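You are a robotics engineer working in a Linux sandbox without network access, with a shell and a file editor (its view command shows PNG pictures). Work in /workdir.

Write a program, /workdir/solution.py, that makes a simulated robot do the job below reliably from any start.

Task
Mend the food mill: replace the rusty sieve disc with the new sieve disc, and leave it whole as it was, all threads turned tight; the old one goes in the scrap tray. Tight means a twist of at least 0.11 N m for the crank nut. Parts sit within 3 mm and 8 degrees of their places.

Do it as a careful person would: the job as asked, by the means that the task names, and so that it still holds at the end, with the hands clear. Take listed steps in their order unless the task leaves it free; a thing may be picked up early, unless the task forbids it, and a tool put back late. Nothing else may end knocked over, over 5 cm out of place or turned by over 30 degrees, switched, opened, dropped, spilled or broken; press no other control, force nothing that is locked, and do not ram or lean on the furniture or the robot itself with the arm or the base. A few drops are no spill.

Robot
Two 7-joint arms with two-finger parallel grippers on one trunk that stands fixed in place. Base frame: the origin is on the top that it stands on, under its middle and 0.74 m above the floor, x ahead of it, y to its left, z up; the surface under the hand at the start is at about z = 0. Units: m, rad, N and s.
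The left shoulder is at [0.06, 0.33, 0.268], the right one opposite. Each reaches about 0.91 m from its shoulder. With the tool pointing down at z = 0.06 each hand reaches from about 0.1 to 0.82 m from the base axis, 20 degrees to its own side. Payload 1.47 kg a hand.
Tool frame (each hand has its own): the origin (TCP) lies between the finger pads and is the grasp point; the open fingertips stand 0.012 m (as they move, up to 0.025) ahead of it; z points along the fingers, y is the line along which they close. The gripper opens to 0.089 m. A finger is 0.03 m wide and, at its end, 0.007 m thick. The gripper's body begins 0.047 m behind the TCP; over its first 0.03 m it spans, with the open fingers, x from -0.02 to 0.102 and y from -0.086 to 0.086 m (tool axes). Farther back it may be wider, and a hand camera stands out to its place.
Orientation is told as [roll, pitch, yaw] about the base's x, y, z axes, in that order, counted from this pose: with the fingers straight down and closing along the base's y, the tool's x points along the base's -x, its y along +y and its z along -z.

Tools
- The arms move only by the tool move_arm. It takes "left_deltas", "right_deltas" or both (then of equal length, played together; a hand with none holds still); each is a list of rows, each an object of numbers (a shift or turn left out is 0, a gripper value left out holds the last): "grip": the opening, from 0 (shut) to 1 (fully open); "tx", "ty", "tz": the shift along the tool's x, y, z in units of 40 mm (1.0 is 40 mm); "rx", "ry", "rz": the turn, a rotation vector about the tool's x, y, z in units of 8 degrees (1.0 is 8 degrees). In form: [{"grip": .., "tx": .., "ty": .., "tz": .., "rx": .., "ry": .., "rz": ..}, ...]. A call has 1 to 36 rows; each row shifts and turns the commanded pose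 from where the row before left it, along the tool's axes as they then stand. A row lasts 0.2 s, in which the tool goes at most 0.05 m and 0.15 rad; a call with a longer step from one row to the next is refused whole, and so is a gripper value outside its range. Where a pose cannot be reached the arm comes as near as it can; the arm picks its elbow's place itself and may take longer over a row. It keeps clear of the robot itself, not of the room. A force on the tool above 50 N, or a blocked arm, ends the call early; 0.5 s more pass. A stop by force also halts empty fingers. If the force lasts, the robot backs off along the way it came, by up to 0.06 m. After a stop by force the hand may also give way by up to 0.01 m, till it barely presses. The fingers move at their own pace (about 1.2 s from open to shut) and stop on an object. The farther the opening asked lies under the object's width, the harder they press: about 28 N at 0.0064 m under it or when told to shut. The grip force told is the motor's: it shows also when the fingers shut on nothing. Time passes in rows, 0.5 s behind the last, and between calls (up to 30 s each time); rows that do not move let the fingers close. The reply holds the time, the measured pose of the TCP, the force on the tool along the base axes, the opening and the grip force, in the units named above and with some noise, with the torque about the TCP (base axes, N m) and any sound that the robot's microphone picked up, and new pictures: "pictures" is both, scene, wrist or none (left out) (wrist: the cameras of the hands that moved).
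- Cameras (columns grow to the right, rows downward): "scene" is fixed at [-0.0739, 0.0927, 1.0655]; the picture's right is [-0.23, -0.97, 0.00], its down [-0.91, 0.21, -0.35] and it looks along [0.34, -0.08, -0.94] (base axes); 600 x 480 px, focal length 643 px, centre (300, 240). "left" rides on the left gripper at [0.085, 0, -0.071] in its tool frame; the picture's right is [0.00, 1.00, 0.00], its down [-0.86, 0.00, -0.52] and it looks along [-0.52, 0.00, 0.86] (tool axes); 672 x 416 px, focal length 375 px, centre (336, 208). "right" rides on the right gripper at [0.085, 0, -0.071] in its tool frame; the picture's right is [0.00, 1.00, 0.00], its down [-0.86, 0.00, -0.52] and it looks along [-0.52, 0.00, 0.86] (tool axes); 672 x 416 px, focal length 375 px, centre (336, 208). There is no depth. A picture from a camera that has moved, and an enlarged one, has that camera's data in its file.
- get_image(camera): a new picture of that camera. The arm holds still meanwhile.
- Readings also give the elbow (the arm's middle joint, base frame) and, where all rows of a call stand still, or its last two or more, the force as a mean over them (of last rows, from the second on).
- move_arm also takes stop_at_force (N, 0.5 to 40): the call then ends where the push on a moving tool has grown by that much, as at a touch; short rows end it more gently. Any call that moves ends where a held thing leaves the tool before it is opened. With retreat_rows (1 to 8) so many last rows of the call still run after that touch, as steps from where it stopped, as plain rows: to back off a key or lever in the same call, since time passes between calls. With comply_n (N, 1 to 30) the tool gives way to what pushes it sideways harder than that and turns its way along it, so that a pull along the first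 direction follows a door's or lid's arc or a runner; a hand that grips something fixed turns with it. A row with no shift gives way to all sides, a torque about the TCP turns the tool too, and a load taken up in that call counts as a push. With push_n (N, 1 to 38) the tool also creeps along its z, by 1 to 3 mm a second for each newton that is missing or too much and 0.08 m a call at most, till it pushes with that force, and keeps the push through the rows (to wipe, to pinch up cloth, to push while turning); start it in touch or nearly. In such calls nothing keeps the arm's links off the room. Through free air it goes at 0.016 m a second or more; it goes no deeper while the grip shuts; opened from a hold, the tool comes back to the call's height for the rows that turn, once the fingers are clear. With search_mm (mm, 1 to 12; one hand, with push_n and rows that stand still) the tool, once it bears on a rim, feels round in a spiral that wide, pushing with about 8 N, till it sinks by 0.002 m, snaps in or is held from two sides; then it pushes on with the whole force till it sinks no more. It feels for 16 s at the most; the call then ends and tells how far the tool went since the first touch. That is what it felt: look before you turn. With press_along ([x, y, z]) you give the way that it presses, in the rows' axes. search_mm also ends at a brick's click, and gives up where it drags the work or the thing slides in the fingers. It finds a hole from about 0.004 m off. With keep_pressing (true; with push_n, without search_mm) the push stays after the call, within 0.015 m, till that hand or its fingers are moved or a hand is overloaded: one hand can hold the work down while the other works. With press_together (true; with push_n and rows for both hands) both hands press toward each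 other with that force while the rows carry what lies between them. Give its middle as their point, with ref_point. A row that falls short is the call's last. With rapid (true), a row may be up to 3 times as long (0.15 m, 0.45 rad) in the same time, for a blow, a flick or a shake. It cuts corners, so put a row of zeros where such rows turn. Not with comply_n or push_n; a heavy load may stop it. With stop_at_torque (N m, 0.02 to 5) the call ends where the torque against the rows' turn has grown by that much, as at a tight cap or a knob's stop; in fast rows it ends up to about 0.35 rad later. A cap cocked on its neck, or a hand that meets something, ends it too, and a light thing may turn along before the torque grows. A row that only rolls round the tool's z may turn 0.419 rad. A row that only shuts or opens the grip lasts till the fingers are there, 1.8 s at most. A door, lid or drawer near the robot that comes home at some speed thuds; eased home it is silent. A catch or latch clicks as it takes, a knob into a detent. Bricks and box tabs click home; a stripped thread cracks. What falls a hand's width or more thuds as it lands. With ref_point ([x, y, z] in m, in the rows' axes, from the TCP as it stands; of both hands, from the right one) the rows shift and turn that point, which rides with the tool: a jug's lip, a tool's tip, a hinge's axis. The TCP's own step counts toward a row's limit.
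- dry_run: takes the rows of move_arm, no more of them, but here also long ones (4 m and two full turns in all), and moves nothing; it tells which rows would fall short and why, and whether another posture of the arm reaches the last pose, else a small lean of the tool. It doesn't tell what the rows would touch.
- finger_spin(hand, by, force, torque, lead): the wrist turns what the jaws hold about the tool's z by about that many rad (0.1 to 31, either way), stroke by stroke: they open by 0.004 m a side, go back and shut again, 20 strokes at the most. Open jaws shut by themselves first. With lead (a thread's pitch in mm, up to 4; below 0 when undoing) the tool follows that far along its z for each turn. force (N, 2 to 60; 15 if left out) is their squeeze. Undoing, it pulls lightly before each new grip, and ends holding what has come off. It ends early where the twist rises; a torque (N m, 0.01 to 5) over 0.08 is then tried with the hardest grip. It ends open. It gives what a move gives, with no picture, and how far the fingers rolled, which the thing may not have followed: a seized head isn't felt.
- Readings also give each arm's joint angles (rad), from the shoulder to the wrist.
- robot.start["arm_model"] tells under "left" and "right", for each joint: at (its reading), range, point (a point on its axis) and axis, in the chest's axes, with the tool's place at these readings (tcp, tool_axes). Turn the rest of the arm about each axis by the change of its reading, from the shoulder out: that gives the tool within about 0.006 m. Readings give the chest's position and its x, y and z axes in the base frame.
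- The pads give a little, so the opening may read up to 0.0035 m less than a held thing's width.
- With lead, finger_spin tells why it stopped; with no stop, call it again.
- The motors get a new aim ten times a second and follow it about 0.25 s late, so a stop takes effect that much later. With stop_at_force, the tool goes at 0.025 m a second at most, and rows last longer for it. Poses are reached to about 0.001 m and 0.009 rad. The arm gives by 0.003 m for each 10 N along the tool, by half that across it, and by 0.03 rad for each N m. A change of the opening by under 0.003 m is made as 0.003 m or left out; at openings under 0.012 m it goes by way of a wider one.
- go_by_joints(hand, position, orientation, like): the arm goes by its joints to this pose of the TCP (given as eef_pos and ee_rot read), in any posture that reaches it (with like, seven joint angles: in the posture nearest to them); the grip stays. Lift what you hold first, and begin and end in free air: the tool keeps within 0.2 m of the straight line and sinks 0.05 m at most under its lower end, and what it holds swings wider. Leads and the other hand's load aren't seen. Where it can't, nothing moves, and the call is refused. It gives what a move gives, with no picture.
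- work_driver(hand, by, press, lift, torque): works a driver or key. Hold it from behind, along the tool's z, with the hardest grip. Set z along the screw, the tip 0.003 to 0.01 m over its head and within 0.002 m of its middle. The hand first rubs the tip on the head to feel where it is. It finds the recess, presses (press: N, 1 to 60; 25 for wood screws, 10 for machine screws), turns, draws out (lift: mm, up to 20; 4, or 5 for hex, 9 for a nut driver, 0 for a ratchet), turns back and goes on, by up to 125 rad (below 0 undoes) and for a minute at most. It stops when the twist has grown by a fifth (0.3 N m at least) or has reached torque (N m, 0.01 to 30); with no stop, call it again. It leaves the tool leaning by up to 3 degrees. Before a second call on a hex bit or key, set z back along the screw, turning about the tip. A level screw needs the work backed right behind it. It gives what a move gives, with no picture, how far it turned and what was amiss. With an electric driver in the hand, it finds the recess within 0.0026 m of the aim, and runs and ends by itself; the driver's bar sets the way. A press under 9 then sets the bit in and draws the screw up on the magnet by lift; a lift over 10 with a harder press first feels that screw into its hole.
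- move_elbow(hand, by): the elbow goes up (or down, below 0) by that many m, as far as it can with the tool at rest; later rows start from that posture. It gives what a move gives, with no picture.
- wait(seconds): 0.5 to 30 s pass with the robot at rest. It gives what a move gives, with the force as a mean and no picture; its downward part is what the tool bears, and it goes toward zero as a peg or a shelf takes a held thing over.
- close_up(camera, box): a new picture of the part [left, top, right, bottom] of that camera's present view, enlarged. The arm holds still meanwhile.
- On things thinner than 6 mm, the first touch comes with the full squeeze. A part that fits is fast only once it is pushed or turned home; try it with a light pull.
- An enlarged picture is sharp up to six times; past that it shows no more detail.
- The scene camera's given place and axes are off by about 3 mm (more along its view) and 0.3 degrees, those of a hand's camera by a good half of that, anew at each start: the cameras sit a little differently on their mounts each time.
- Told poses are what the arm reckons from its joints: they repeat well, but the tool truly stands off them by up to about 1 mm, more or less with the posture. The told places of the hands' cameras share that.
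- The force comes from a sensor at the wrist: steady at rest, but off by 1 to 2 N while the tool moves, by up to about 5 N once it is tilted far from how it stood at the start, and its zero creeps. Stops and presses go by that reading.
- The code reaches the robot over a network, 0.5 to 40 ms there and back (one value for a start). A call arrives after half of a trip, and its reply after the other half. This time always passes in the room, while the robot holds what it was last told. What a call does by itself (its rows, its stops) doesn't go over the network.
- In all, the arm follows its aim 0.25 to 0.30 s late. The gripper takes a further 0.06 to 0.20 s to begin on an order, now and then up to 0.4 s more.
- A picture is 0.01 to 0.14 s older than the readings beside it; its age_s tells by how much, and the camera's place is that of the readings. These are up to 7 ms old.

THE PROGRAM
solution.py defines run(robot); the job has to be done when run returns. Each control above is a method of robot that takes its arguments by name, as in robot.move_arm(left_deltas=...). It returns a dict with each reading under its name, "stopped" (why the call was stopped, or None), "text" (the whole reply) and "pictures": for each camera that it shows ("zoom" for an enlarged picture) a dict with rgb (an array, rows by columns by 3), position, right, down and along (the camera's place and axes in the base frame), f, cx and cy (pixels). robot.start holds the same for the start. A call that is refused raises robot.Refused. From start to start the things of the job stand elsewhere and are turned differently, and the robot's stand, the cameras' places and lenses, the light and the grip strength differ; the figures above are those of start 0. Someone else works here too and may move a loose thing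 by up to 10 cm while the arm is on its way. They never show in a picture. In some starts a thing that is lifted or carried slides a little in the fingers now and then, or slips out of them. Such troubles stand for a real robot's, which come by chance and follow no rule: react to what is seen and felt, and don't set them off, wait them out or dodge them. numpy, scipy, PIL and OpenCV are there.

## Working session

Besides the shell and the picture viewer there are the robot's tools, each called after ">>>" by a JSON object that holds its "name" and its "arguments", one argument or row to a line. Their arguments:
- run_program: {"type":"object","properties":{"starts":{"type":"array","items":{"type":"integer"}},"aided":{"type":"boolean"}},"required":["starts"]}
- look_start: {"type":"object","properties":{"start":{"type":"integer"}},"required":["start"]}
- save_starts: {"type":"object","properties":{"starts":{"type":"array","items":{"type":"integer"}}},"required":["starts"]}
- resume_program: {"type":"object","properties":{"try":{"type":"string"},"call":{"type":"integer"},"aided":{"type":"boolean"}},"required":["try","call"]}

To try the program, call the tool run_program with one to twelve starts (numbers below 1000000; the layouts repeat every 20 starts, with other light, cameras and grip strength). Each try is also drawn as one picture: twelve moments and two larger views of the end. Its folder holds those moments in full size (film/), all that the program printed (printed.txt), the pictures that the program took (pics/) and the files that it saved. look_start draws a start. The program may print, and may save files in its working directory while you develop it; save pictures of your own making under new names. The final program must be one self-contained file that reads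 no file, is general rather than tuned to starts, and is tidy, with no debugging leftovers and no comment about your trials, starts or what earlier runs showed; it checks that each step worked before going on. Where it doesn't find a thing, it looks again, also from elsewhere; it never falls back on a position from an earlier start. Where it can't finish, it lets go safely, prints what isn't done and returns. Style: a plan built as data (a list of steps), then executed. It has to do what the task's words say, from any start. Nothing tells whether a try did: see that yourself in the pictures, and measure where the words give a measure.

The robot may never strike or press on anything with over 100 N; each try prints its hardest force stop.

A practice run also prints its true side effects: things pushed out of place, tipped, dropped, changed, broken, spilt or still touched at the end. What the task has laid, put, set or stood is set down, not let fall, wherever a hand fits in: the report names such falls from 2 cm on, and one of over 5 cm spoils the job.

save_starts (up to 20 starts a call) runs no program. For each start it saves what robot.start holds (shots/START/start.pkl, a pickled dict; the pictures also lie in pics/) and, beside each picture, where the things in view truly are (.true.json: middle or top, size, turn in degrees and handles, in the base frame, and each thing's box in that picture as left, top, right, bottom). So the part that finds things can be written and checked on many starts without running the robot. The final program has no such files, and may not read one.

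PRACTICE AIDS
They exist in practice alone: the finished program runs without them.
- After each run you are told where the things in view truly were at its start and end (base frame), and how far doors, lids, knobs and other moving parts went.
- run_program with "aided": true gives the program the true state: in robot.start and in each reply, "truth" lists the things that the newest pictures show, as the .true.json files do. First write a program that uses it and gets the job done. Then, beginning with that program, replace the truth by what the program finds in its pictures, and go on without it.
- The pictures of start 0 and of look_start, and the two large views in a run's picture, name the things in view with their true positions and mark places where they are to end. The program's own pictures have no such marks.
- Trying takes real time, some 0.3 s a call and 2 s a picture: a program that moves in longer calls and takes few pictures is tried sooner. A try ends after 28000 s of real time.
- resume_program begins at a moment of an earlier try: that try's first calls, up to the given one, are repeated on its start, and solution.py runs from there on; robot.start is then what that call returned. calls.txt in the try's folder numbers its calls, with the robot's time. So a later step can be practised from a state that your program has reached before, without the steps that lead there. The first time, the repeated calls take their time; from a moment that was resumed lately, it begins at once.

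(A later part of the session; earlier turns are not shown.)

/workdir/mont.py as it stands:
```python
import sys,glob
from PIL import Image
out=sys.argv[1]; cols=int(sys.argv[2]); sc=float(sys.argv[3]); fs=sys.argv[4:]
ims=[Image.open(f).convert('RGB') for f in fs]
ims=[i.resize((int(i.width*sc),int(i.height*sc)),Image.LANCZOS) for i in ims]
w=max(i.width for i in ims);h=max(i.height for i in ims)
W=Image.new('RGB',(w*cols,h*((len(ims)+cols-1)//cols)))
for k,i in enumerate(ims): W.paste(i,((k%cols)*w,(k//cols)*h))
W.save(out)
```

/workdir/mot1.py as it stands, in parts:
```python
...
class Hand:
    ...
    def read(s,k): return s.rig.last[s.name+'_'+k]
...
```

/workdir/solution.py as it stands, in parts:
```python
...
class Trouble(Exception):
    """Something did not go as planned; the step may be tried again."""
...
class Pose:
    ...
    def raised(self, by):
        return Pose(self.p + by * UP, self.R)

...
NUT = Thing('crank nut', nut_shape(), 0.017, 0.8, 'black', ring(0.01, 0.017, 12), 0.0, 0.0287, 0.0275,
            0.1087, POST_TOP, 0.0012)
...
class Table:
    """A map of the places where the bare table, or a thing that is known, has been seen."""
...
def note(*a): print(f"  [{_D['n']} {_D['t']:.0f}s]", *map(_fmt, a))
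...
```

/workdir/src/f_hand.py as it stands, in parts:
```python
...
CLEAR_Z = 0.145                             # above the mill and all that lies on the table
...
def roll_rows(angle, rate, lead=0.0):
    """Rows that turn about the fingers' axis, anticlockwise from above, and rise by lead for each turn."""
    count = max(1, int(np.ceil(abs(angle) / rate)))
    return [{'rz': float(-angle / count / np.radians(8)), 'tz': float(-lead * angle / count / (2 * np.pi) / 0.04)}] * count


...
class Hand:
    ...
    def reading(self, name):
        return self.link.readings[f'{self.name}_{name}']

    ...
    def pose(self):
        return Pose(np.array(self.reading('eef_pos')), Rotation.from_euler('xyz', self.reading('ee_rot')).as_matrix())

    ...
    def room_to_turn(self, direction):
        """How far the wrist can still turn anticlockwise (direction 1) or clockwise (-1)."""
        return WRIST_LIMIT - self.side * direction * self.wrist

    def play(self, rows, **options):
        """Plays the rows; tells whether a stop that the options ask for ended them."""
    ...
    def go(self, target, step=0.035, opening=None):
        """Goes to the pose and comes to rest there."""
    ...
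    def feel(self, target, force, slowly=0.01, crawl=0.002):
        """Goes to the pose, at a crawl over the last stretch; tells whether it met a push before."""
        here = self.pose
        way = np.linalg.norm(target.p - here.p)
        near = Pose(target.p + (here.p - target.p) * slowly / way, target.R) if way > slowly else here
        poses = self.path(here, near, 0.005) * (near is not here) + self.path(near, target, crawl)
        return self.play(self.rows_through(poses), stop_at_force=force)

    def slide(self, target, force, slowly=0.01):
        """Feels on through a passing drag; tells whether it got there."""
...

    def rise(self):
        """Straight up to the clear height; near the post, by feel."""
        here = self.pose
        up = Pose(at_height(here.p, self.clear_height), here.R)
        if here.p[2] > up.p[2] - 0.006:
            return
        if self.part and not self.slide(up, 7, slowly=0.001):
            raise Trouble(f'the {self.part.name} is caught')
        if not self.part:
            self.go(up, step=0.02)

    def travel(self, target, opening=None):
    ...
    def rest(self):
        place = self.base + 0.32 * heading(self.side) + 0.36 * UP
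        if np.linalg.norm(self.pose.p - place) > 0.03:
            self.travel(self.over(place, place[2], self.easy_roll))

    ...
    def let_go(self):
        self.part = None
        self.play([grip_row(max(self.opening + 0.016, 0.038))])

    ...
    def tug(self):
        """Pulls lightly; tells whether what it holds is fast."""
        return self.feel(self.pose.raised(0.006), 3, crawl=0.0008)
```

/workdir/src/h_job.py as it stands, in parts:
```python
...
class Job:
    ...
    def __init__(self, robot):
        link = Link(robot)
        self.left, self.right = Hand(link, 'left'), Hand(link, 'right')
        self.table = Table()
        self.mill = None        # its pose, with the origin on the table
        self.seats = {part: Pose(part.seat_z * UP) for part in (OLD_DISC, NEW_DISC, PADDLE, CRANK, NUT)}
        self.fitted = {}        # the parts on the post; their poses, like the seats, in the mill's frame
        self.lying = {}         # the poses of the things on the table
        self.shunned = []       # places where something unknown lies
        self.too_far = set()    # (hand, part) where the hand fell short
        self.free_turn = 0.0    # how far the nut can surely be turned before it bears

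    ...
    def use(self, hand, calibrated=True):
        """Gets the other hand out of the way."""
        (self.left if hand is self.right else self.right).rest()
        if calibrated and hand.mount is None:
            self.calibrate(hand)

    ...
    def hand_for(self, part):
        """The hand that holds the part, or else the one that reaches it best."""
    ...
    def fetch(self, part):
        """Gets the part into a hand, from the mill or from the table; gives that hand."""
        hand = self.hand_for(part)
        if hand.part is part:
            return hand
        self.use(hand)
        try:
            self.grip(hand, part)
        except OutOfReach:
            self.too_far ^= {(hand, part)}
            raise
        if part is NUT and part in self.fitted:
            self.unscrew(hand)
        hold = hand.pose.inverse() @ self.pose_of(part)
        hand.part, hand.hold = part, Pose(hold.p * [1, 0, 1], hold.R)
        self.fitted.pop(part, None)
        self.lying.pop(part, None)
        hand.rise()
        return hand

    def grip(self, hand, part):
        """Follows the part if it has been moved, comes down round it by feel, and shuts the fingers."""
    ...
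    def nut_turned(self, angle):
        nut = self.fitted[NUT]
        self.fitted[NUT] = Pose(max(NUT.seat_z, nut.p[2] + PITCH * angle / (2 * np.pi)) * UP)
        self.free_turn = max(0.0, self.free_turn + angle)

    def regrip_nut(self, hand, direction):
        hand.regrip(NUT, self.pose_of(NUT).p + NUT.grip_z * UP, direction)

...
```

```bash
        if hand.feel(home.raised(depth - 0.007), 4, slowly=0.02, crawl=0.0015) and hand.pose.p[2] > home.p[2] + depth - 0.004:
            note('stalled', hand.pose.p[2] - home.p[2] - depth, hand.reading('force'))  #D
            return False
        lowest = max(home.p[2], PALM_Z + 0.002)
        hand.slide(Pose(at_height(home.p, lowest - 0.003 * (lowest == home.p[2])), home.R), 5, slowly=0.008)
        note('down', hand.pose.p[2] - lowest, hand.reading('force'))  #D
        if hand.pose.p[2] > lowest + 0.004:
            raise Trouble(f'the {part.name} sticks on the post')
        return True

    def start_nut(self):
        """Sets the nut on the post and turns it under a light push until its thread has taken."""
        if NUT not in self.fitted:
            hand = self.fetch(NUT)
            home = self.over_entry(hand, NUT, self.aim(hand, NUT))
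            if not hand.feel(home, 3, slowly=0.02, crawl=0.0015):
                raise Trouble('the nut did not meet the post')
            nut = hand.pose @ hand.hold
            note('nut on post', nut.p, hand.reading('force'))  #D
            angles = np.arange(0.135, hand.room_to_turn(-1), 0.135)
            hand.play(hand.rows_through([Pose.at(nut.p, nut.yaw - angle) @ hand.hold.inverse() for angle in angles]), push_n=4)
            note('first stroke', hand.pose.p, hand.reading('force'), hand.wrist)  #D
            self.fitted[NUT], hand.part = Pose((hand.pose @ hand.hold).p[2] * UP), None
            self.free_turn -= angles[-1]
        else:
            hand = self.hand_for(NUT)
            self.grip(hand, NUT)
        for _ in range(3):
            self.regrip_nut(hand, -1)
            angle = hand.room_to_turn(-1)
            hand.play(roll_rows(-angle, 0.41), push_n=4, stop_at_torque=0.1)
            self.nut_turned(-angle)
            fast = hand.tug()
            note('started', fast, hand.pose.p, hand.reading('force'))  #D
            if fast:
                return
            hand.feel(hand.pose.raised(-0.009), 3)
        raise Trouble('the thread does not take')

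    def tighten(self):
        hand = self.hand_for(NUT)
        if abs(hand.opening - NUT.width) > 0.003 or hand.pose.p[2] > CLEAR_Z:
            self.grip(hand, NUT)
        for _ in range(16):
            self.regrip_nut(hand, -1)
            fast = min(hand.room_to_turn(-1), max(0.0, self.free_turn - 3))
            slow = max(0.0, hand.room_to_turn(-1) - fast - 0.1)
            rows = roll_rows(-fast, 0.41, PITCH) * (fast > 0) + roll_rows(-slow, 0.13, PITCH) * (slow > 0)
            bears = hand.play(rows + [STILL], stop_at_torque=0.07 if slow else 0.12)
            self.nut_turned(-fast - slow)
            note('do', fast, slow, bears, hand.pose.p, hand.twist, hand.opening, hand.wrist)  #D
            if bears and self.snug(hand):
                hand.let_go()
                return
        raise Trouble('the nut does not get tight')

    def snug(self, hand):
        """Turns on in small steps and reads the twist at rest; tells whether the nut is tight."""
        if hand.room_to_turn(-1) < 1.0:
            self.regrip_nut(hand, -1)
        twists = []
        while len(twists) < 26:
            hand.play(roll_rows(-0.044, 0.1) + [STILL] * 2)
            twists.append(hand.twist)
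            note('snug', hand.twist, hand.opening)  #D
            if twists[-1] >= TIGHT or min(twists[-8:]) >= 0.125 and len(twists) >= 8:
                return True
            if len(twists) >= 7 and max(twists[-7:]) < 0.04:
                break
        return False

    def inspect(self):
        """Looks from two sides whether every part sits in its place."""
        hand, views = self.hand_for(NUT), []
        for turn in (0.0, 1.5 if hand.easy_roll < np.pi else -1.5):
            hand.travel(hand.over(self.mill.p, 0.18, hand.easy_roll + turn), opening=0.06)
            views.append(self.look(hand))
            if self.track_mill(hand, views[-1]) > 0.015:
                raise Trouble('the mill has moved')
        for part in (NUT, CRANK, PADDLE, NEW_DISC):
            seat = self.mill @ self.seats[part]
            pose = find_near(views, part, Pose(seat.p, self.pose_of(part).R), self.in_the_way(hand, but=part), loose=True)
            compare(part.name, pose)  #D
            if pose is None or np.linalg.norm(pose.p - seat.p) > 0.0025 or pose.tilt > 0.1:
                raise Trouble(f'the {part.name} does not sit in its place')
            self.fitted[part] = self.mill.inverse() @ pose

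    def clear_hands(self):
        for hand in (self.left, self.right):
            hand.rest()

    # -------- after trouble

    def recover(self, trouble):
        """Frees the hands from whatever they were at, so that the action can begin again."""
        if isinstance(trouble, Slipped):
            self.lying[trouble.part] = Pose.at(at_height(trouble.pose.p, 0.0), trouble.pose.yaw)
        for hand in (self.left, self.right):
            if not hand.part and hand.opening < 0.036:
                hand.let_go()
            hand.rise()

    def give_up(self):
        for hand in (self.left, self.right):
            if hand.part:
                self.lay_aside(hand.part)
        self.clear_hands()


E
cat > src/i_plan.py <<'E'
# ---------------------------------------------------------------- the plan

@dataclass
class Step:
    aim: str
    action: object
    arguments: tuple = ()
    tries: int = 5


PLAN = [
    Step('find the mill, the tray and the new disc', Job.survey, tries=2),
    Step('note how the mill is built', Job.study_mill),
    Step('undo the crank nut and lay it aside', Job.lay_aside, (NUT,)),
    Step('lift the crank off and lay it aside', Job.lay_aside, (CRANK,)),
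    Step('lift the paddle out and lay it aside', Job.lay_aside, (PADDLE,)),
    Step('put the rusty disc in the scrap tray', Job.scrap, (OLD_DISC,)),
    Step('put the new disc in', Job.fit, (NEW_DISC,)),
    Step('put the paddle back', Job.fit, (PADDLE,)),
    Step('put the crank back', Job.fit, (CRANK,)),
    Step('start the crank nut on its thread', Job.start_nut),
    Step('turn the crank nut tight', Job.tighten),
    Step('check that the mill is whole', Job.inspect, tries=2),
    Step('take the hands clear', Job.clear_hands),
]


def carry_out(job, step):
    """Tries the step, recovering after each trouble; tells whether it is done."""
    trouble = None
    for _ in range(step.tries):
        try:
            if trouble:
                job.recover(trouble)
            note('=====', step.aim)  #D
            step.action(job, *step.arguments)
            return True
        except Trouble as new_trouble:
            trouble = new_trouble
            print(f'{step.aim}: {trouble}')
    return False


def run(robot):
    job = Job(robot)
    for number, step in enumerate(PLAN):
        if not carry_out(job, step):
            carry_out(job, Step('let go safely', Job.give_up, tries=3))
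            print('Not done: ' + '; '.join(rest.aim for rest in PLAN[number:]))
            return
    print('The mill is mended.')
E
cat > devhooks.py <<'E'


# ======== development hooks
import pickle as _pk, traceback as _tb, time as _time
np.set_printoptions(suppress=True, precision=4, linewidth=200)
_D = dict(n=0, t=0.0, truth={}, views=[], job=None, maps=[], pics=0)
_NAMES = {'new sieve disc': 'sieve disc', 'paddle': 'mill paddle', 'crank': 'mill crank'}
def _fmt(x):
    if isinstance(x, (float, np.floating)): return round(float(x), 4)
    if isinstance(x, np.ndarray): return x.round(4 if np.abs(x).max() < 1 else 1)
    return x
def note(*a): print(f"  [{_D['n']} {_D['t']:.0f}s]", *map(_fmt, a))
def log_call(link, control, arguments, reply):
    _D['n'] += 1; _D['t'] = reply.get('t', _D['t'])
    if reply.get('stopped') and 'asked' not in reply['stopped']: note('STOP', control, reply['stopped'])
    for k in reply:
        if 'sound' in k or 'hear' in k: note('SOUND', reply[k])
    if control == 'get_image': _D['truth'] = {t['name']: t for t in reply.get('truth') or []}
def log_view(job, hand, view):
    _D['job'] = job
    P = lambda p: None if p is None else (p.p.copy(), p.R.copy())
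    _D['views'].append(dict(n=_D['n'], hand=hand.name, pose=P(hand.pose), opening=hand.opening, mount=P(hand.mount), tint=hand.table_tint, part=hand.part and hand.part.name,
                            hold=P(hand.hold), mill=P(job.mill), fitted={k.name: P(v) for k, v in job.fitted.items()}, lying={k.name: P(v) for k, v in job.lying.items()}, truth=_D['truth'], joints=hand.reading('joint angles')))
    _pk.dump(_D['views'], open('views.pkl', 'wb'))
def log_map(job, spot, cost):
    note('spot', spot, cost)
    im = np.dstack([job.table.known * 200] * 3).astype(np.uint8)
    for c, r in job.footprints(): im[job.table.distance(c) < r] = (200, 100, 0)
    im[job.table.distance(spot) < 0.02] = (0, 0, 255)
    cv2.imwrite(f"map{_D['n']}.png", cv2.resize(im.transpose(1, 0, 2)[::-1, ::-1], None, fx=4, fy=4, interpolation=cv2.INTER_NEAREST))
def compare(name, pose):
    t = _D['truth'].get(_NAMES.get(name, name))
    if not t or 'centre' not in t or pose is None: return
    off = {'crank': (0.0317, 0, 0.0168), 'paddle': (0.009, 0, 0.034), 'food mill bowl': (-0.0513, 0.0085, 0.059), 'crank nut': (0, 0, 0.0085)}.get(name, (0, 0, 0.01))
    a = np.radians(t['yaw'])
    c = Pose.at(pose.p, a + (0 if name in ('crank', 'paddle', 'food mill bowl') else 0)).apply(off) if name != 'crank' else pose.apply(off)
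    note('   truth', name, 'err mm', ((c - t['centre']) * 1e3).round(1), 'yaw', round(np.degrees(pose.yaw), 1), t['yaw'], 'tilt', round(np.degrees(pose.tilt), 1), t['tilt'], 'at', t['centre'])
_run = run
def run(robot):
    try: _run(robot)
    except Exception: _tb.print_exc(); print(_tb.format_exc())
    note('end')
E
cat > build.py <<'E'
import glob, sys, re
s=''.join(open(f).read() for f in sorted(glob.glob('/workdir/src/*.py')))
if 'final' in sys.argv: s=''.join(l for l in s.splitlines(True) if not l.rstrip().endswith('#D'))
else:
    s+=open('/workdir/devhooks.py').read()
    for f in sys.argv[1:]: s+=open(f).read()
compile(s,'solution.py','exec'); open('/workdir/solution.py','w').write(s); print(len(s.splitlines()),'lines')
E
python3 build.py; python3 -m pyflakes solution.py 2>&1 | head; grep -n "sound\|heard" -ri runs/*/printed.txt | head -5
```

```text
1513 lines
python3.13: No module named pyflakes
```

```bash
cd /workdir; python3 - <<'E'
p='src/f_hand.py'; s=open(p).read()
s=s.replace('''    def rise(self):
        """Straight up to the clear height; near the post, by feel."""''','''    def rise(self, by_feel=False):
        """Straight up to the clear height."""''')
s=s.replace('''        if self.part and not self.slide(up, 7, slowly=0.001):
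            raise Trouble(f'the {self.part.name} is caught')
        if not self.part:
            self.go(up, step=0.02)
''','''        if not by_feel:
            self.go(up, step=0.02)
        elif not self.slide(up, 7, slowly=0.001):
            raise Trouble(f'the {self.name} hand is caught')
''')
open(p,'w').write(s)
p='src/h_job.py'; s=open(p).read()
s=s.replace('''        self.fitted.pop(part, None)
        self.lying.pop(part, None)
        hand.rise()
''','''        self.lying.pop(part, None)
        hand.rise(by_feel=self.fitted.pop(part, None) is not None)
''')
s=s.replace('''                hand.let_go()
            hand.rise()

    def give_up''','''                hand.let_go()
            hand.rise(by_feel=True)

    def give_up''')
s=s.replace('''        self.table = Table()
''','''        self.working = None     # the hand in use; the other one rests
        self.table = Table()
''')
s=s.replace('''        (self.left if hand is self.right else self.right).rest()
''','''        (self.left if hand is self.right else self.right).rest()
        self.working = hand
''')
s=s.replace('''        hand = self.hand_for(part)
        hand.rise()
''','''        hand = self.working
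        hand.rise()
''')
s=s.replace('''        else:
            hand = self.hand_for(NUT)
            self.grip(hand, NUT)
        for _ in range(3):
            self.regrip_nut(hand, -1)
            angle = hand.room_to_turn(-1)
            hand.play(roll_rows(-angle, 0.41), push_n=4, stop_at_torque=0.1)
            self.nut_turned(-angle)
            fast = hand.tug()
            note('started', fast, hand.pose.p, hand.reading('force'))  #D
            if fast:
                return
            hand.feel(hand.pose.raised(-0.009), 3)
''','''        else:
            hand = self.working
            self.grip(hand, NUT)
        for _ in range(4):
            fast = hand.tug()
            note('started', fast, hand.pose.p, hand.reading('force'))  #D
            if fast:
                return
            hand.feel(hand.pose.raised(-0.009), 3, crawl=0.0015)
            self.regrip_nut(hand, -1)
            angle = hand.room_to_turn(-1)
            hand.play(roll_rows(-angle, 0.135), push_n=4)
            self.nut_turned(-angle)
''')
s=s.replace('''        hand = self.hand_for(NUT)
        if abs(hand.opening - NUT.width) > 0.003 or hand.pose.p[2] > CLEAR_Z:
''','''        hand = self.working
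        if hand.opening > NUT.width + 0.003:
''')
s=s.replace("hand, views = self.hand_for(NUT), []","hand, views = self.working, []")
open(p,'w').write(s)
E
python3 build.py; wc -l src/*; python3 - <<'E'
# crude undefined-name check
import ast,builtins
t=ast.parse(open('/workdir/solution.py').read())
defs=set(dir(builtins))
for n in ast.walk(t):
    if isinstance(n,(ast.FunctionDef,ast.ClassDef)): defs.add(n.name)
    elif isinstance(n,ast.Name) and isinstance(n.ctx,ast.Store): defs.add(n.id)
    elif isinstance(n,ast.arg): defs.add(n.arg)
    elif isinstance(n,ast.alias): defs.add((n.asname or n.name))
    elif isinstance(n,ast.ExceptHandler) and n.name: defs.add(n.name)
print({n.id for n in ast.walk(t) if isinstance(n,ast.Name) and n.id not in defs})
E
```

```text
1514 lines
   92 src/a_head.py
   71 src/b_shape.py
  121 src/c_things.py
  152 src/d_view.py
  188 src/e_find.py
  238 src/f_hand.py
   32 src/g_table.py
  527 src/h_job.py
   51 src/i_plan.py
 1472 total
set()
```

>>> {"name": "run_program", "arguments": {
  "starts": [2],
  "aided": true
}}

```text
start 2: the program ran to its end; ended at 463 s after 217 calls; force stops 0; side effects: mill nut is still touched; picture: runs/014_start2/film.png
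truly, at the start (base frame, m): food mill bowl middle [0.318, -0.039, 0.059], turned -91.0 degrees; sieve disc middle [0.332, -0.313, 0.01], turned 16.0 degrees; mill paddle middle [0.309, -0.098, 0.07], turned -91.0 degrees; mill crank middle [0.309, -0.122, 0.11], turned -91.0 degrees; crank nut middle [0.309, -0.09, 0.117], turned -91.0 degrees; rusty sieve disc middle [0.309, -0.09, 0.042], turned -91.0 degrees; scrap tray inside top [0.25, 0.32, 0.004], turned -90.0 degrees; leaflet middle [0.592, -0.04, 0.133], turned -96.0 degrees; scrap tray middle [0.25, 0.32, 0.01], turned -90.0 degrees
truly, at the end (base frame, m): food mill bowl middle [0.314, -0.04, 0.059], turned -88.0 degrees; sieve disc middle [0.307, -0.092, 0.042], turned 56.0 degrees; mill paddle middle [0.307, -0.1, 0.07], turned -91.0 degrees; mill crank middle [0.308, -0.124, 0.109], turned -92.0 degrees; crank nut middle [0.308, -0.092, 0.118], turned -179.0 degrees; rusty sieve disc middle [0.25, 0.317, 0.014], turned -49.0 degrees; scrap tray inside top [0.25, 0.32, 0.004], turned -90.0 degrees; leaflet middle [0.592, -0.04, 0.133], turned -96.0 degrees; scrap tray middle [0.25, 0.32, 0.01], turned -90.0 degrees
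035, 0.009]
  [197 389s] near crank nut 0.6259 [127.5  33.6   0. ] 0.0 [0. 0. 0.]
  [197 389s]    truth crank nut err mm [-0.5 -1.4 -0.5] yaw 0.0 51.0 tilt 0.0 0 at [0.128, 0.035, 0.009]
  [201 398s] held crank nut 0.6273 [ -0.5  -0.4 -27.3] [0.0059 0.0849 0.    ] | 0.6265 [ -0.4  -0.4 -27.5] [-0.0767  0.1337  0.    ]
  [201 398s]    truth crank nut err mm [ 0.2 -0.7  0.1] yaw 134.1 -175.0 tilt 0.1 0 at [0.307, -0.091, 0.154]
  [201 398s] rim 0.8199 [ 0.307  -0.0919  0.    ]
  [201 398s] handle 0.1235 -87.5139
  [201 398s]    truth food mill bowl err mm [-0.3 -1.4  0. ] yaw -88.0 -88.0 tilt 0.0 0 at [0.314, -0.039, 0.059]
  [203 402s] nut on post [ 0.3071 -0.0919  0.116 ] [0.7, 0.1, 0.8]
  [205 411s] first stroke [ 0.307  -0.0906  0.1423] [-0.1, -0.6, 4.0] 2.428
  [206 412s] started True [ 0.307  -0.0906  0.1423] [0.6, 0.0, 1.0]
  [206 412s] ===== turn the crank nut tight
  [208 421s] do 5.227 0.0 False [ 0.3069 -0.0919  0.1419] 0.02 0.0292 2.477
  [210 430s] do 5.235 0.0 False [ 0.3069 -0.0918  0.14  ] 0.02 0.0281 2.487
  [212 439s] do 5.235 0.0 False [ 0.307  -0.0923  0.1386] -0.01 0.0296 2.489
  [214 448s] do 5.235 0.0 False [ 0.3072 -0.0921  0.1381] 0.02 0.0296 2.482
  [216 457s] do 5.237 0.0 False [ 0.3068 -0.0926  0.1368] 0.03 0.0278 2.491
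Traceback (most recent call last):
  File "solution.py", line 1512, in run
    try: _run(robot)
         ~~~~^^^^^^^
  File "solution.py", line 1468, in run
    if not carry_out(job, step):
           ~~~~~~~~~^^^^^^^^^^^
  File "solution.py", line 1457, in carry_out
    step.action(job, *step.arguments)
    ~~~~~~~~~~~^^^^^^^^^^^^^^^^^^^^^^
  File "solution.py", line 1360, in tighten
    rows = roll_rows(-fast, 0.41, PITCH) * (fast > 0) + roll_rows(-slow, 0.13, PITCH) * (slow > 0)
           ~~~~~~~~~~~~~~~~~~~~~~~~~~~~~~^~~~~~~~~~~~
TypeError: can't multiply sequence by non-int of type 'numpy.bool'
Traceback (most recent call last):
  File "solution.py", line 1512, in run
    try: _run(robot)
         ~~~~^^^^^^^
  File "solution.py", line 1468, in run
    if not carry_out(job, step):
           ~~~~~~~~~^^^^^^^^^^^
  File "solution.py", line 1457, in carry_out
    step.action(job, *step.arguments)
    ~~~~~~~~~~~^^^^^^^^^^^^^^^^^^^^^^
  File "solution.py", line 1360, in tighten
    rows = roll_rows(-fast, 0.41, PITCH) * (fast > 0) + roll_rows(-slow, 0.13, PITCH) * (slow > 0)
           ~~~~~~~~~~~~~~~~~~~~~~~~~~~~~~^~~~~~~~~~~~
TypeError: can't multiply sequence by non-int of type 'numpy.bool'

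  [217 463s] end
```

```bash
cd /workdir; ls runs; cut -c1-200 runs/014_start2/printed.txt | grep -v "rim \|handle " | head -150
```

```text
002_start12
003_start9
004_start9
005_start9
006_start9
007_start9
008_start9
009_start9
010_start16
011_start2
012_start19
012_start3
012_start5
014_start2
  [0 0s] ===== find the mill, the tray and the new disc
  [10 19s] standing scrap tray [(0.95, array([0.252, 0.32 , 0.   ]), True), (0.47, array([ 0.321, -0.126,  0.   ]), False)]
  [10 19s] standing scrap tray [(0.96, array([0.251, 0.319, 0.   ]), True), (0.19, array([0.044, 0.342, 0.   ]), False), (0.25, array([0.575, 0.077, 0.   ]), False), (0.24, array([ 0.299, -0.087,  0. 
  [10 19s] standing scrap tray [(0.34, array([ 0.332, -0.064,  0.   ]), False), (0.17, array([ 0.296, -0.31 ,  0.   ]), False), (0.59, array([ 0.556, -0.173,  0.   ]), False)]
  [10 19s] standing scrap tray [(0.32, array([ 0.279, -0.08 ,  0.   ]), False), (0.21, array([ 0.06 , -0.356,  0.   ]), False), (0.29, array([0.584, 0.111, 0.   ]), False), (0.17, array([ 0.297, -0.3 
  [10 19s] standing new sieve disc [(0.32, array([ 0.547, -0.083,  0.   ]), True), (0.68, array([0.064, 0.334, 0.   ]), True), (0.18, array([0.276, 0.343, 0.   ]), False), (0.16, array([0.274, 0.296, 
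  [10 19s] standing new sieve disc [(0.28, array([0.065, 0.329, 0.   ]), True), (0.13, array([-0.144,  0.225,  0.   ]), True), (0.32, array([ 0.344, -0.103,  0.   ]), True), (0.18, array([0.276, 0.349
  [10 19s] standing new sieve disc [(0.8, array([ 0.329, -0.315,  0.   ]), True), (0.23, array([ 0.534, -0.19 ,  0.   ]), True), (0.42, array([ 0.067, -0.338,  0.   ]), True), (0.14, array([0.562, 0.0
  [10 19s] standing new sieve disc [(0.83, array([ 0.329, -0.315,  0.   ]), True), (0.27, array([ 0.055, -0.328,  0.   ]), True), (0.15, array([-0.146, -0.227,  0.   ]), True), (0.26, array([ 0.535, -
  [10 19s] ===== note how the mill is built
  [12 24s]    truth food mill bowl err mm [-0.4 -1.4  0. ] yaw -90.7 -91.0 tilt 0.0 0 at [0.318, -0.039, 0.059]
  [14 27s]    truth food mill bowl err mm [-0.3 -0.6  0. ] yaw -90.7 -91.0 tilt 0.0 0 at [0.318, -0.039, 0.059]
  [16 31s]    truth food mill bowl err mm [ 0.4 -0.2  0. ] yaw -90.7 -91.0 tilt 0.0 0 at [0.318, -0.039, 0.059]
  [18 35s]    truth food mill bowl err mm [ 0.5 -1.2  0. ] yaw -90.7 -91.0 tilt 0.0 0 at [0.318, -0.039, 0.059]
  [18 35s] mount right [ 0.1028  0.8682 -0.2736] [0.0862 0.0854 0.    ] [0.84, 0.83, 0.88, 0.96]
  [18 35s] crank 0.6236 [ 0.3088 -0.0913  0.094 ] -90.7045
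  [18 35s] paddle [0.69, 0.26, 0.24, 0.29]
  [18 35s] ===== undo the crank nut and lay it aside
  [20 38s]    truth food mill bowl err mm [-0.  -0.7  0. ] yaw -90.7 -91.0 tilt 0.0 0 at [0.318, -0.039, 0.059]
  [24 44s] near crank nut 0.5249 [309.1 -90.6 108.7] -90.6631 [0. 0. 0.]
  [24 44s]    truth crank nut err mm [ 0.1 -0.6  0.2] yaw -90.7 -91.0 tilt 0.0 0 at [0.309, -0.09, 0.117]
  [28 52s] undo 0.0 True [ 0.307  -0.092   0.1366] 0.1367 [-2.0, -2.0, 1.7] 0.0281 -2.583
  [31 62s] undo 4.111 True [ 0.3095 -0.0909  0.1381] 0.1386 [-0.2, -0.9, 0.3] 0.0281 -2.532
  [34 72s] undo 9.381 True [ 0.309  -0.0907  0.1395] 0.1394 [-1.7, -2.6, 1.5] 0.0296 -2.529
  [37 82s] undo 14.656 True [ 0.3092 -0.0902  0.14  ] 0.14 [0.5, -0.5, 0.5] 0.03 -2.513
  [40 91s] undo 19.931 True [ 0.3078 -0.0903  0.1411] 0.1411 [0.3, -0.3, 0.2] 0.0281 -2.505
  [43 101s] undo 25.18 True [ 0.3075 -0.0917  0.1422] 0.1422 [-1.9, -1.6, 2.2] 0.0296 -2.506
  [46 111s] undo 30.422 True [ 0.3093 -0.0912  0.1429] 0.1431 [-0.4, -0.8, 0.2] 0.03 -2.491
  [49 121s] undo 35.673 False [ 0.3093 -0.0902  0.1504] 0.145 [0.5, 0.0, 0.0] 0.0281 -2.498
  [50 123s] spot [0.16 0.08 0.  ] 0.2272
  [53 128s] held crank nut 0.7375 [ -1.7  -0.2 -27.6] [0.0234 0.3554 0.    ] | 0.7372 [ -1.3  -0.2 -28. ] [0.0258 0.0881 0.    ]
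  [53 128s]    truth crank nut err mm [ 0.1 -0.7  0.6] yaw -55.7 59.0 tilt 0.4 0 at [0.159, 0.081, 0.088]
  [53 128s] ground 48 48
  [55 133s] contact 0.0006
  [58 136s] near crank nut 0.5805 [160.   80.2   0. ] -55.4873 [0. 0. 0.]
  [58 136s]    truth crank nut err mm [ 0.  -1.8 -0.5] yaw -55.5 58.0 tilt 0.0 0 at [0.16, 0.082, 0.009]
  [58 136s] ===== lift the crank off and lay it aside
  [61 140s]    truth food mill bowl err mm [-0.6 -1.5  0. ] yaw -90.7 -88.0 tilt 0.0 0 at [0.315, -0.038, 0.059]
  [61 140s] near crank 0.5658 [308.1 -90.5  97.3] -89.3126 [-1.  14.4 -0. ]
  [61 140s]    truth crank err mm [-3.3 -1.4 -0.3] yaw -89.3 -84.0 tilt 14.5 15 at [0.312, -0.124, 0.106]
  [65 146s] near crank 0.6573 [308.  -90.3  97. ] -87.5897 [-1.5 14.8 -0. ]
  [65 146s]    truth crank err mm [-2.2 -1.2 -0.9] yaw -87.6 -84.0 tilt 14.8 15 at [0.312, -0.124, 0.106]
  [67 151s] spot [ 0.5  -0.38  0.  ] 0.3471
  [70 157s] held crank 0.5894 [ -3.1  -0.3 -26.8] [-0.7  4.   0. ] | 0.6479 [ -2.5  -0.3 -27.6] [-0.7  1.7  0. ]
  [70 157s]    truth crank err mm [0.7 1.5 0.2] yaw 172.8 175.0 tilt 1.1 1 at [0.47, -0.378, 0.097]
  [70 157s] ground 42 42
  [72 162s] contact 0.0008
  [75 165s] near crank 0.7765 [ 498.9 -379.9   -0. ] 174.7405 [0. 0. 0.]
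  [75 165s]    truth crank err mm [-0.6 -0.  -0.2] yaw 174.7 175.0 tilt 0.0 0 at [0.468, -0.377, 0.017]
  [75 165s] ===== lift the paddle out and lay it aside
  [78 170s]    truth food mill bowl err mm [-0.2 -1.3  0. ] yaw -90.7 -88.0 tilt 0.0 0 at [0.315, -0.038, 0.059]
  [82 177s] near paddle 0.4886 [307.6 -90.2  36. ] -89.6657 [ 0.  0. -0.]
  [82 177s]    truth paddle err mm [ 0.4 -1.2 -0. ] yaw -89.7 -85.0 tilt 0.0 0 at [0.308, -0.098, 0.07]
  [84 183s] spot [0.42 0.12 0.  ] 0.4096
  [87 188s] held paddle 0.5431 [  0.6   0.1 -65. ] [-0.1872 -0.3226  0.    ] | 0.5328 [  3.5  -0.1 -67.3] [-0.1453 -0.172  -0.    ]
  [87 188s]    truth paddle err mm [ 0.3 -0.2  0.2] yaw -26.8 -25.0 tilt 0.2 0 at [0.428, 0.116, 0.114]
  [87 188s] ground 40 33
  [89 193s] contact 0.0003
  [92 196s] near paddle 0.7471 [419.8 119.1   0. ] -24.5696 [ 0.  0. -0.]
  [92 196s]    truth paddle err mm [-0.  -0.6  0. ] yaw -24.6 -24.0 tilt 0.0 0 at [0.428, 0.116, 0.034]
  [92 196s] ===== put the rusty disc in the scrap tray
  [96 211s]    truth food mill bowl err mm [ 1.6 -1.6  0. ] yaw -90.7 -88.0 tilt 0.0 0 at [0.315, -0.038, 0.059]
  [98 214s]    truth food mill bowl err mm [0.4 0.7 0. ] yaw -90.7 -88.0 tilt 0.0 0 at [0.315, -0.038, 0.059]
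  [100 218s]    truth food mill bowl err mm [-1.8 -0.9  0. ] yaw -88.0 -88.0 tilt 0.0 0 at [0.315, -0.038, 0.059]
  [102 222s]    truth food mill bowl err mm [-0.4 -3.5  0. ] yaw -88.0 -88.0 tilt 0.0 0 at [0.315, -0.038, 0.059]
  [102 222s] mount left [-0.3 -1.2 -1.8] [ 0.0016  0.0244 -0.    ] [0.9, 0.95, 0.96, 0.87]
  [104 224s]    truth food mill bowl err mm [-0.  -1.2  0. ] yaw -88.0 -88.0 tilt 0.0 0 at [0.315, -0.038, 0.059]
  [107 231s] near rusty sieve disc 0.5053 [308.6 -90.7  32. ] -88.0396 [0. 0. 0.]
  [107 231s]    truth rusty sieve disc err mm [-0.4 -0.7  0. ] yaw -88.0 -88.0 tilt 0.0 0 at [0.309, -0.09, 0.042]
  [112 243s] held rusty sieve disc 0.5944 [ -0.7  -0.2 -40.3] [0.1234 0.5173 0.    ] | 0.7163 [ -1.6  -0.4 -40.4] [-0.1387 -0.4384  0.    ]
  [112 243s]    truth rusty sieve disc err mm [-0.8 -0.3 -0.6] yaw -49.2 -49.0 tilt 0.8 0 at [0.251, 0.32, 0.141]
  [112 243s] standing scrap tray [(0.97, array([0.249, 0.317, 0.   ]), True)]
  [112 243s]    truth scrap tray err mm [-0.9 -3.   0. ] yaw -0.2 -90.0 tilt 0.0 0 at [0.25, 0.32, 0.01]
  [114 245s] held rusty sieve disc 0.6711 [ -1.3  -0.5 -40.4] [-0.2069 -0.6904 -0.    ] | 0.6667 [ -1.   -0.4 -40.4] [-0.1594 -0.3982 -0.    ]
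  [114 245s]    truth rusty sieve disc err mm [-0.7 -0.2  0.1] yaw -49.3 -49.0 tilt 0.2 1 at [0.25, 0.317, 0.07]
  [114 245s] standing scrap tray [(0.92, array([0.249, 0.317, 0.   ]), True)]
  [114 245s]    truth scrap tray err mm [-0.6 -3.   0. ] yaw -0.2 -90.0 tilt 0.0 0 at [0.25, 0.32, 0.01]
  [116 250s] contact -0.0002
  [119 253s] near rusty sieve disc 0.6705 [250.2 316.2   4. ] -49.2509 [0. 0. 0.]
  [119 253s]    truth rusty sieve disc err mm [ 0.2 -0.8  0. ] yaw -49.3 -49.0 tilt 0.0 0 at [0.25, 0.317, 0.014]
  [119 253s] ===== put the new disc in
  [124 264s] standing new sieve disc [(0.83, array([ 0.331, -0.314,  0.   ]), True)]
  [124 264s]    truth new sieve disc err mm [-1.2 -0.6  0. ] yaw 0.0 16.0 tilt 0.0 0 at [0.332, -0.313, 0.01]
  [128 270s] near new sieve disc 0.7661 [ 331.8 -313.6    0. ] 0.0 [0. 0. 0.]
  [128 270s]    truth new sieve disc err mm [-0.2 -0.6  0. ] yaw 0.0 16.0 tilt 0.0 0 at [0.332, -0.313, 0.01]
  [133 278s] held new sieve disc 0.8125 [ -0.2   0.2 -34.6] [-0.093   0.2483  0.    ] | 0.8106 [ -0.1   0.2 -34.6] [-0.0989  0.2665 -0.    ]
  [133 278s]    truth new sieve disc err mm [-0.4 -0.7  0. ] yaw 36.3 53.0 tilt 0.4 0 at [0.309, -0.09, 0.157]
  [133 278s]    truth food mill bowl err mm [-0.3 -1.1  0. ] yaw -88.0 -88.0 tilt 0.0 0 at [0.315, -0.038, 0.059]
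  [135 282s] enter [ 0.3075 -0.0907  0.1578] [ 0.3077 -0.0909  0.0666]
  [137 288s] down -0.0007 [0.4, 0.1, -0.4]
  [140 291s]    truth food mill bowl err mm [-0.2 -1.3  0. ] yaw -88.0 -88.0 tilt 0.0 0 at [0.314, -0.039, 0.059]
  [140 291s] near new sieve disc 0.7787 [306.6 -92.6  31.8] 40.0454 [ 0.6373  0.1254 -0.    ]
  [140 291s]    truth new sieve disc err mm [-0.4 -1.6 -0.2] yaw 40.0 56.0 tilt 0.6 0 at [0.307, -0.091, 0.042]
  [140 291s] ===== put the paddle back
  [143 296s] standing paddle [(0.75, array([0.42 , 0.119, 0.   ]), True)]
  [143 296s]    truth paddle err mm [ 0.1 -0.7  0. ] yaw -24.5 -24.0 tilt 0.0 0 at [0.428, 0.116, 0.034]
  [146 300s] near paddle 0.7198 [419.8 119.1   0. ] -24.2677 [ 0.  0. -0.]
  [146 300s]    truth paddle err mm [ 0.  -0.6  0. ] yaw -24.3 -24.0 tilt 0.0 0 at [0.428, 0.116, 0.034]
  [150 307s] held paddle 0.5539 [ -0.2   0.  -63.3] [ 0.2191  0.1254 -0.    ] | 0.5531 [ -0.2   0.1 -63.1] [0.1742 0.0696 0.    ]
  [150 307s]    truth paddle err mm [ 0.2 -0.9  0.3] yaw -86.2 -86.0 tilt 0.4 0 at [0.307, -0.098, 0.181]
  [150 307s]    truth food mill bowl err mm [-0.4 -1.2  0. ] yaw -88.0 -88.0 tilt 0.0 0 at [0.314, -0.039, 0.059]
  [152 312s] enter [ 0.3068 -0.0915  0.1683] [ 0.307  -0.0917  0.0993]
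  [155 319s] down -0.0002 [0.2, -1.1, 0.9]
  [158 322s]    truth food mill bowl err mm [-0.4 -1.2  0. ] yaw -88.0 -88.0 tilt 0.0 0 at [0.314, -0.039, 0.059]
  [158 322s] near paddle 0.5892 [306.8 -91.9  36.3] -86.0449 [-0.1168 -0.2415  0.    ]
  [158 322s]    truth paddle err mm [ 0.4 -0.9  0.3] yaw -86.0 -86.0 tilt 0.3 0 at [0.307, -0.1, 0.07]
  [158 322s] ===== put the crank back
  [161 327s] standing crank [(0.79, array([ 0.499, -0.38 ,  0.   ]), True)]
  [161 327s]    truth crank err mm [-0.5 -0.2 -0.2] yaw 175.4 175.0 tilt 0.0 0 at [0.468, -0.377, 0.017]
  [165 334s] near crank 0.8094 [ 499.4 -379.9    0. ] 175.3062 [0. 0. 0.]
  [165 334s]    truth crank err mm [-0.2 -0.3 -0.2] yaw 175.3 175.0 tilt 0.0 0 at [0.468, -0.377, 0.017]
  [169 342s] held crank 0.7788 [ -0.   -0.1 -27.5] [0.0836 0.4798 0.    ] | 0.796 [  0.2  -0.1 -27.8] [0.0823 0.5042 0.    ]
  [169 342s]    truth crank err mm [-0.2 -0.2 -0.9] yaw -86.1 -87.0 tilt 0.6 0 at [0.308, -0.124, 0.164]
  [169 342s]    truth food mill bowl err mm [-0.3 -1.   0. ] yaw -88.0 -88.0 tilt 0.0 0 at [0.314, -0.039, 0.059]
  [169 342s] near paddle 0.6125 [306.9 -91.5  36. ] -85.7988 [0. 0. 0.]
  [169 342s]    truth paddle err mm [ 0.5 -0.5  0. ] yaw -85.8 -86.0 tilt 0.0 0 at [0.307, -0.1, 0.07]
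  [176 353s] enter [ 0.307  -0.0916  0.1354] [ 0.307  -0.0913  0.1215]
  [178 356s] down 0.0002 [0.1, -0.3, 0.8]
  [181 359s]    truth food mill bowl err mm [-0.1 -1.1  0. ] yaw -88.0 -88.0 tilt 0.0 0 at [0.314, -0.039, 0.059]
  [181 359s] near crank 0.7357 [307.7 -92.4  94.8] -86.3291 [-0.4  8.5  0. ]
  [181 359s]    truth crank err mm [-0.  -1.2 -0.3] yaw -86.3 -86.0 tilt 8.5 10 at [0.31, -0.125, 0.107]
  [181 359s] ===== start the crank nut on its thread
  [184 364s] standing crank nut [(0.66, array([0.16, 0.08, 0.  ]), True)]
  [184 364s]    truth crank nut err mm [ 0.5 -2.  -0.5] yaw -55.5 58.0 tilt 0.0 0 at [0.16, 0.082, 0.009]
  [187 368s] near crank nut 0.0346 [156.7  76.3   0. ] -55.4873 [0. 0. 0.]
start the crank nut on its thread: the crank nut is not where it was expected
  [188 375s] ===== start the crank nut on its thread
  [190 377s] standing crank nut [(0.01, array([0.149, 0.069, 0.   ]), False), (0.68, array([0.127, 0.033, 0.   ]), True), (0.36, array([ 0.036, -0.007,  0.   ]), False), (0.15, array([ 0.241, -0.   , 
  [190 377s]    truth crank nut err mm [-0.6 -1.6 -0.5] yaw 0.0 51.0 tilt 0.0 0 at [0.128, 0.035, 0.009]
  [194 384s] standing crank nut [(0.72, array([0.127, 0.034, 0.   ]), True)]
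  [194 384s]    truth crank nut err mm [-0.7 -1.4 -0.5] yaw 0.0 51.0 tilt 0.0 0 at [0.128, 0.035, 0.009]
  [197 389s] near crank nut 0.6259 [127.5  33.6   0. ] 0.0 [0. 0. 0.]
  [197 389s]    truth crank nut err mm [-0.5 -1.4 -0.5] yaw 0.0 51.0 tilt 0.0 0 at [0.128, 0.035, 0.009]
  [201 398s] held crank nut 0.6273 [ -0.5  -0.4 -27.3] [0.0059 0.0849 0.    ] | 0.6265 [ -0.4  -0.4 -27.5] [-0.0767  0.1337  0.    ]
  [201 398s]    truth crank nut err mm [ 0.2 -0.7  0.1] yaw 134.1 -175.0 tilt 0.1 0 at [0.307, -0.091, 0.154]
  [201 398s]    truth food mill bowl err mm [-0.3 -1.4  0. ] yaw -88.0 -88.0 tilt 0.0 0 at [0.314, -0.039, 0.059]
  [203 402s] nut on post [ 0.3071 -0.0919  0.116 ] [0.7, 0.1, 0.8]
  [205 411s] first stroke [ 0.307  -0.0906  0.1423] [-0.1, -0.6, 4.0] 2.428
  [206 412s] started True [ 0.307  -0.0906  0.1423] [0.6, 0.0, 1.0]
  [206 412s] ===== turn the crank nut tight
  [208 421s] do 5.227 0.0 False [ 0.3069 -0.0919  0.1419] 0.02 0.0292 2.477
  [210 430s] do 5.235 0.0 False [ 0.3069 -0.0918  0.14  ] 0.02 0.0281 2.487
  [212 439s] do 5.235 0.0 False [ 0.307  -0.0923  0.1386] -0.01 0.0296 2.489
  [214 448s] do 5.235 0.0 False [ 0.3072 -0.0921  0.1381] 0.02 0.0296 2.482
  [216 457s] do 5.237 0.0 False [ 0.3068 -0.0926  0.1368] 0.03 0.0278 2.491
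Traceback (most recent call last):
  File "solution.py", line 1512, in run
    try: _run(robot)
         ~~~~^^^^^^^
  File "solution.py", line 1468, in run
```

View /workdir/runs/014_start2/film.png

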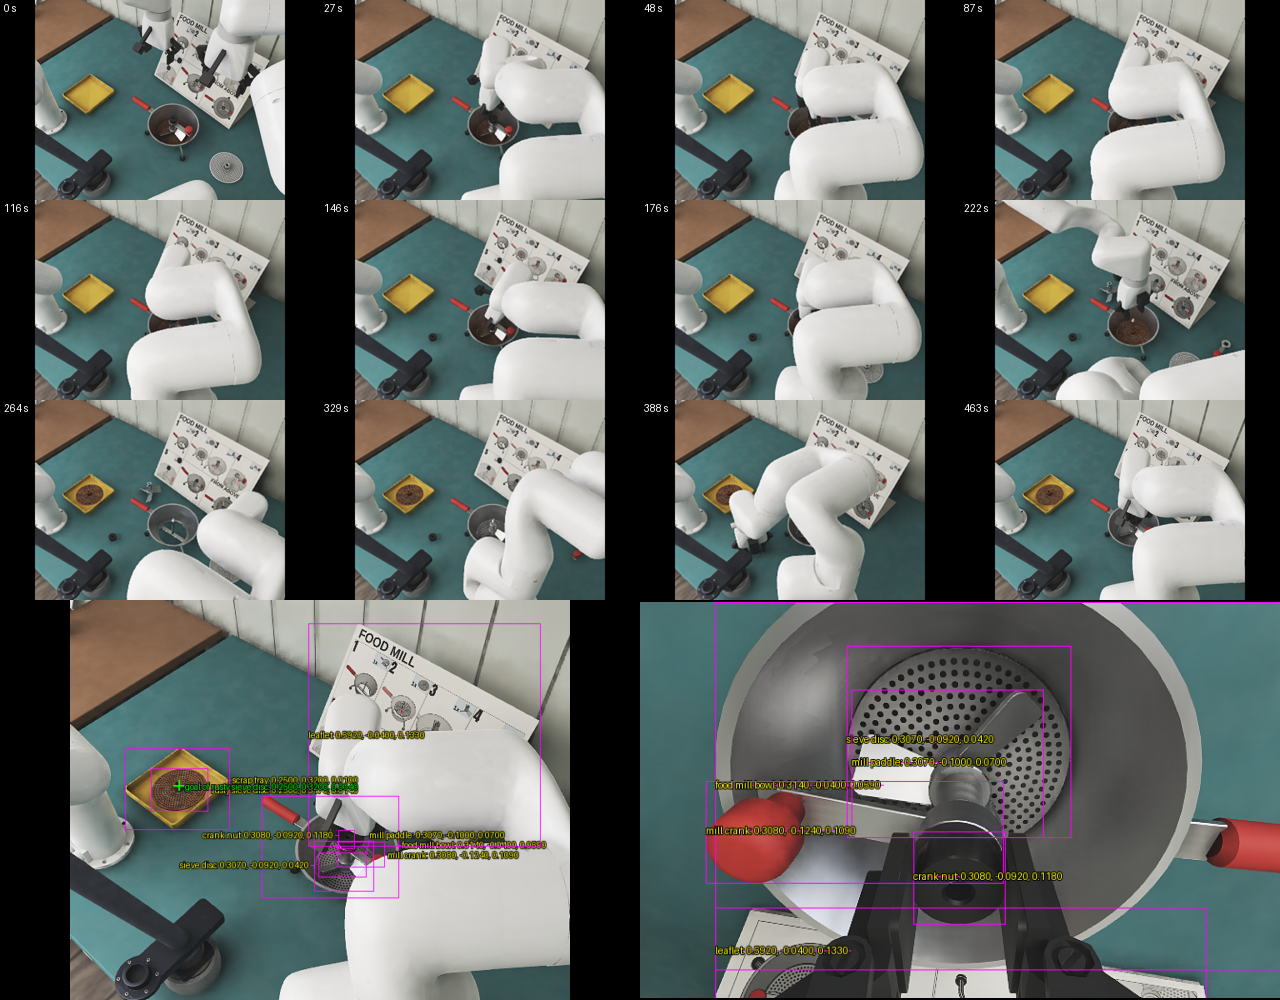

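```bash
cd /workdir; ls -la --time-style=full-iso runs/014_start2 | head -20; ls -la --time-style=full-iso runs/014_start2/pics | sed -n '4p;$p'; python3 mont.py a.png 1 1 runs/014_start2/map*.png
```

```text
total 1548
drwxr-xr-x  4 agent agent    4096 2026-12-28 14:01:29.337289497 +0000 .
drwxr-xr-x 16 agent agent    4096 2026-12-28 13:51:15.301260142 +0000 ..
-rw-r--r--  1 agent agent    4449 1970-01-01 00:00:00.000000000 +0000 calls.txt
drwxr-xr-x  2 agent agent    4096 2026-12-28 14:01:29.317289496 +0000 film
-rw-r--r--  1 agent agent 1306149 1970-01-01 00:00:00.000000000 +0000 film.png
-rw-r--r--  1 agent agent    7064 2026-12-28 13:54:29.569269429 +0000 map50.png
-rw-r--r--  1 agent agent    7164 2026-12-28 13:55:00.344831992 +0000 map67.png
-rw-r--r--  1 agent agent    7336 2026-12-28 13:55:28.839116682 +0000 map84.png
drwxr-xr-x  2 agent agent    4096 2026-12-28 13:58:49.846507736 +0000 pics
-rw-r--r--  1 agent agent   16814 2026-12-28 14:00:47.001287473 +0000 printed.txt
-rw-r--r--  1 agent agent   71733 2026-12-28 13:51:15.303500405 +0000 solution.py
-rw-r--r--  1 agent agent  127469 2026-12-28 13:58:49.861281873 +0000 views.pkl
-rw-r--r-- 1 agent agent    195 1970-01-01 00:00:00.000000000 +0000 000_left.json
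-rw-r--r-- 1 agent agent 446541 1970-01-01 00:00:00.000000000 +0000 236_right.png
```

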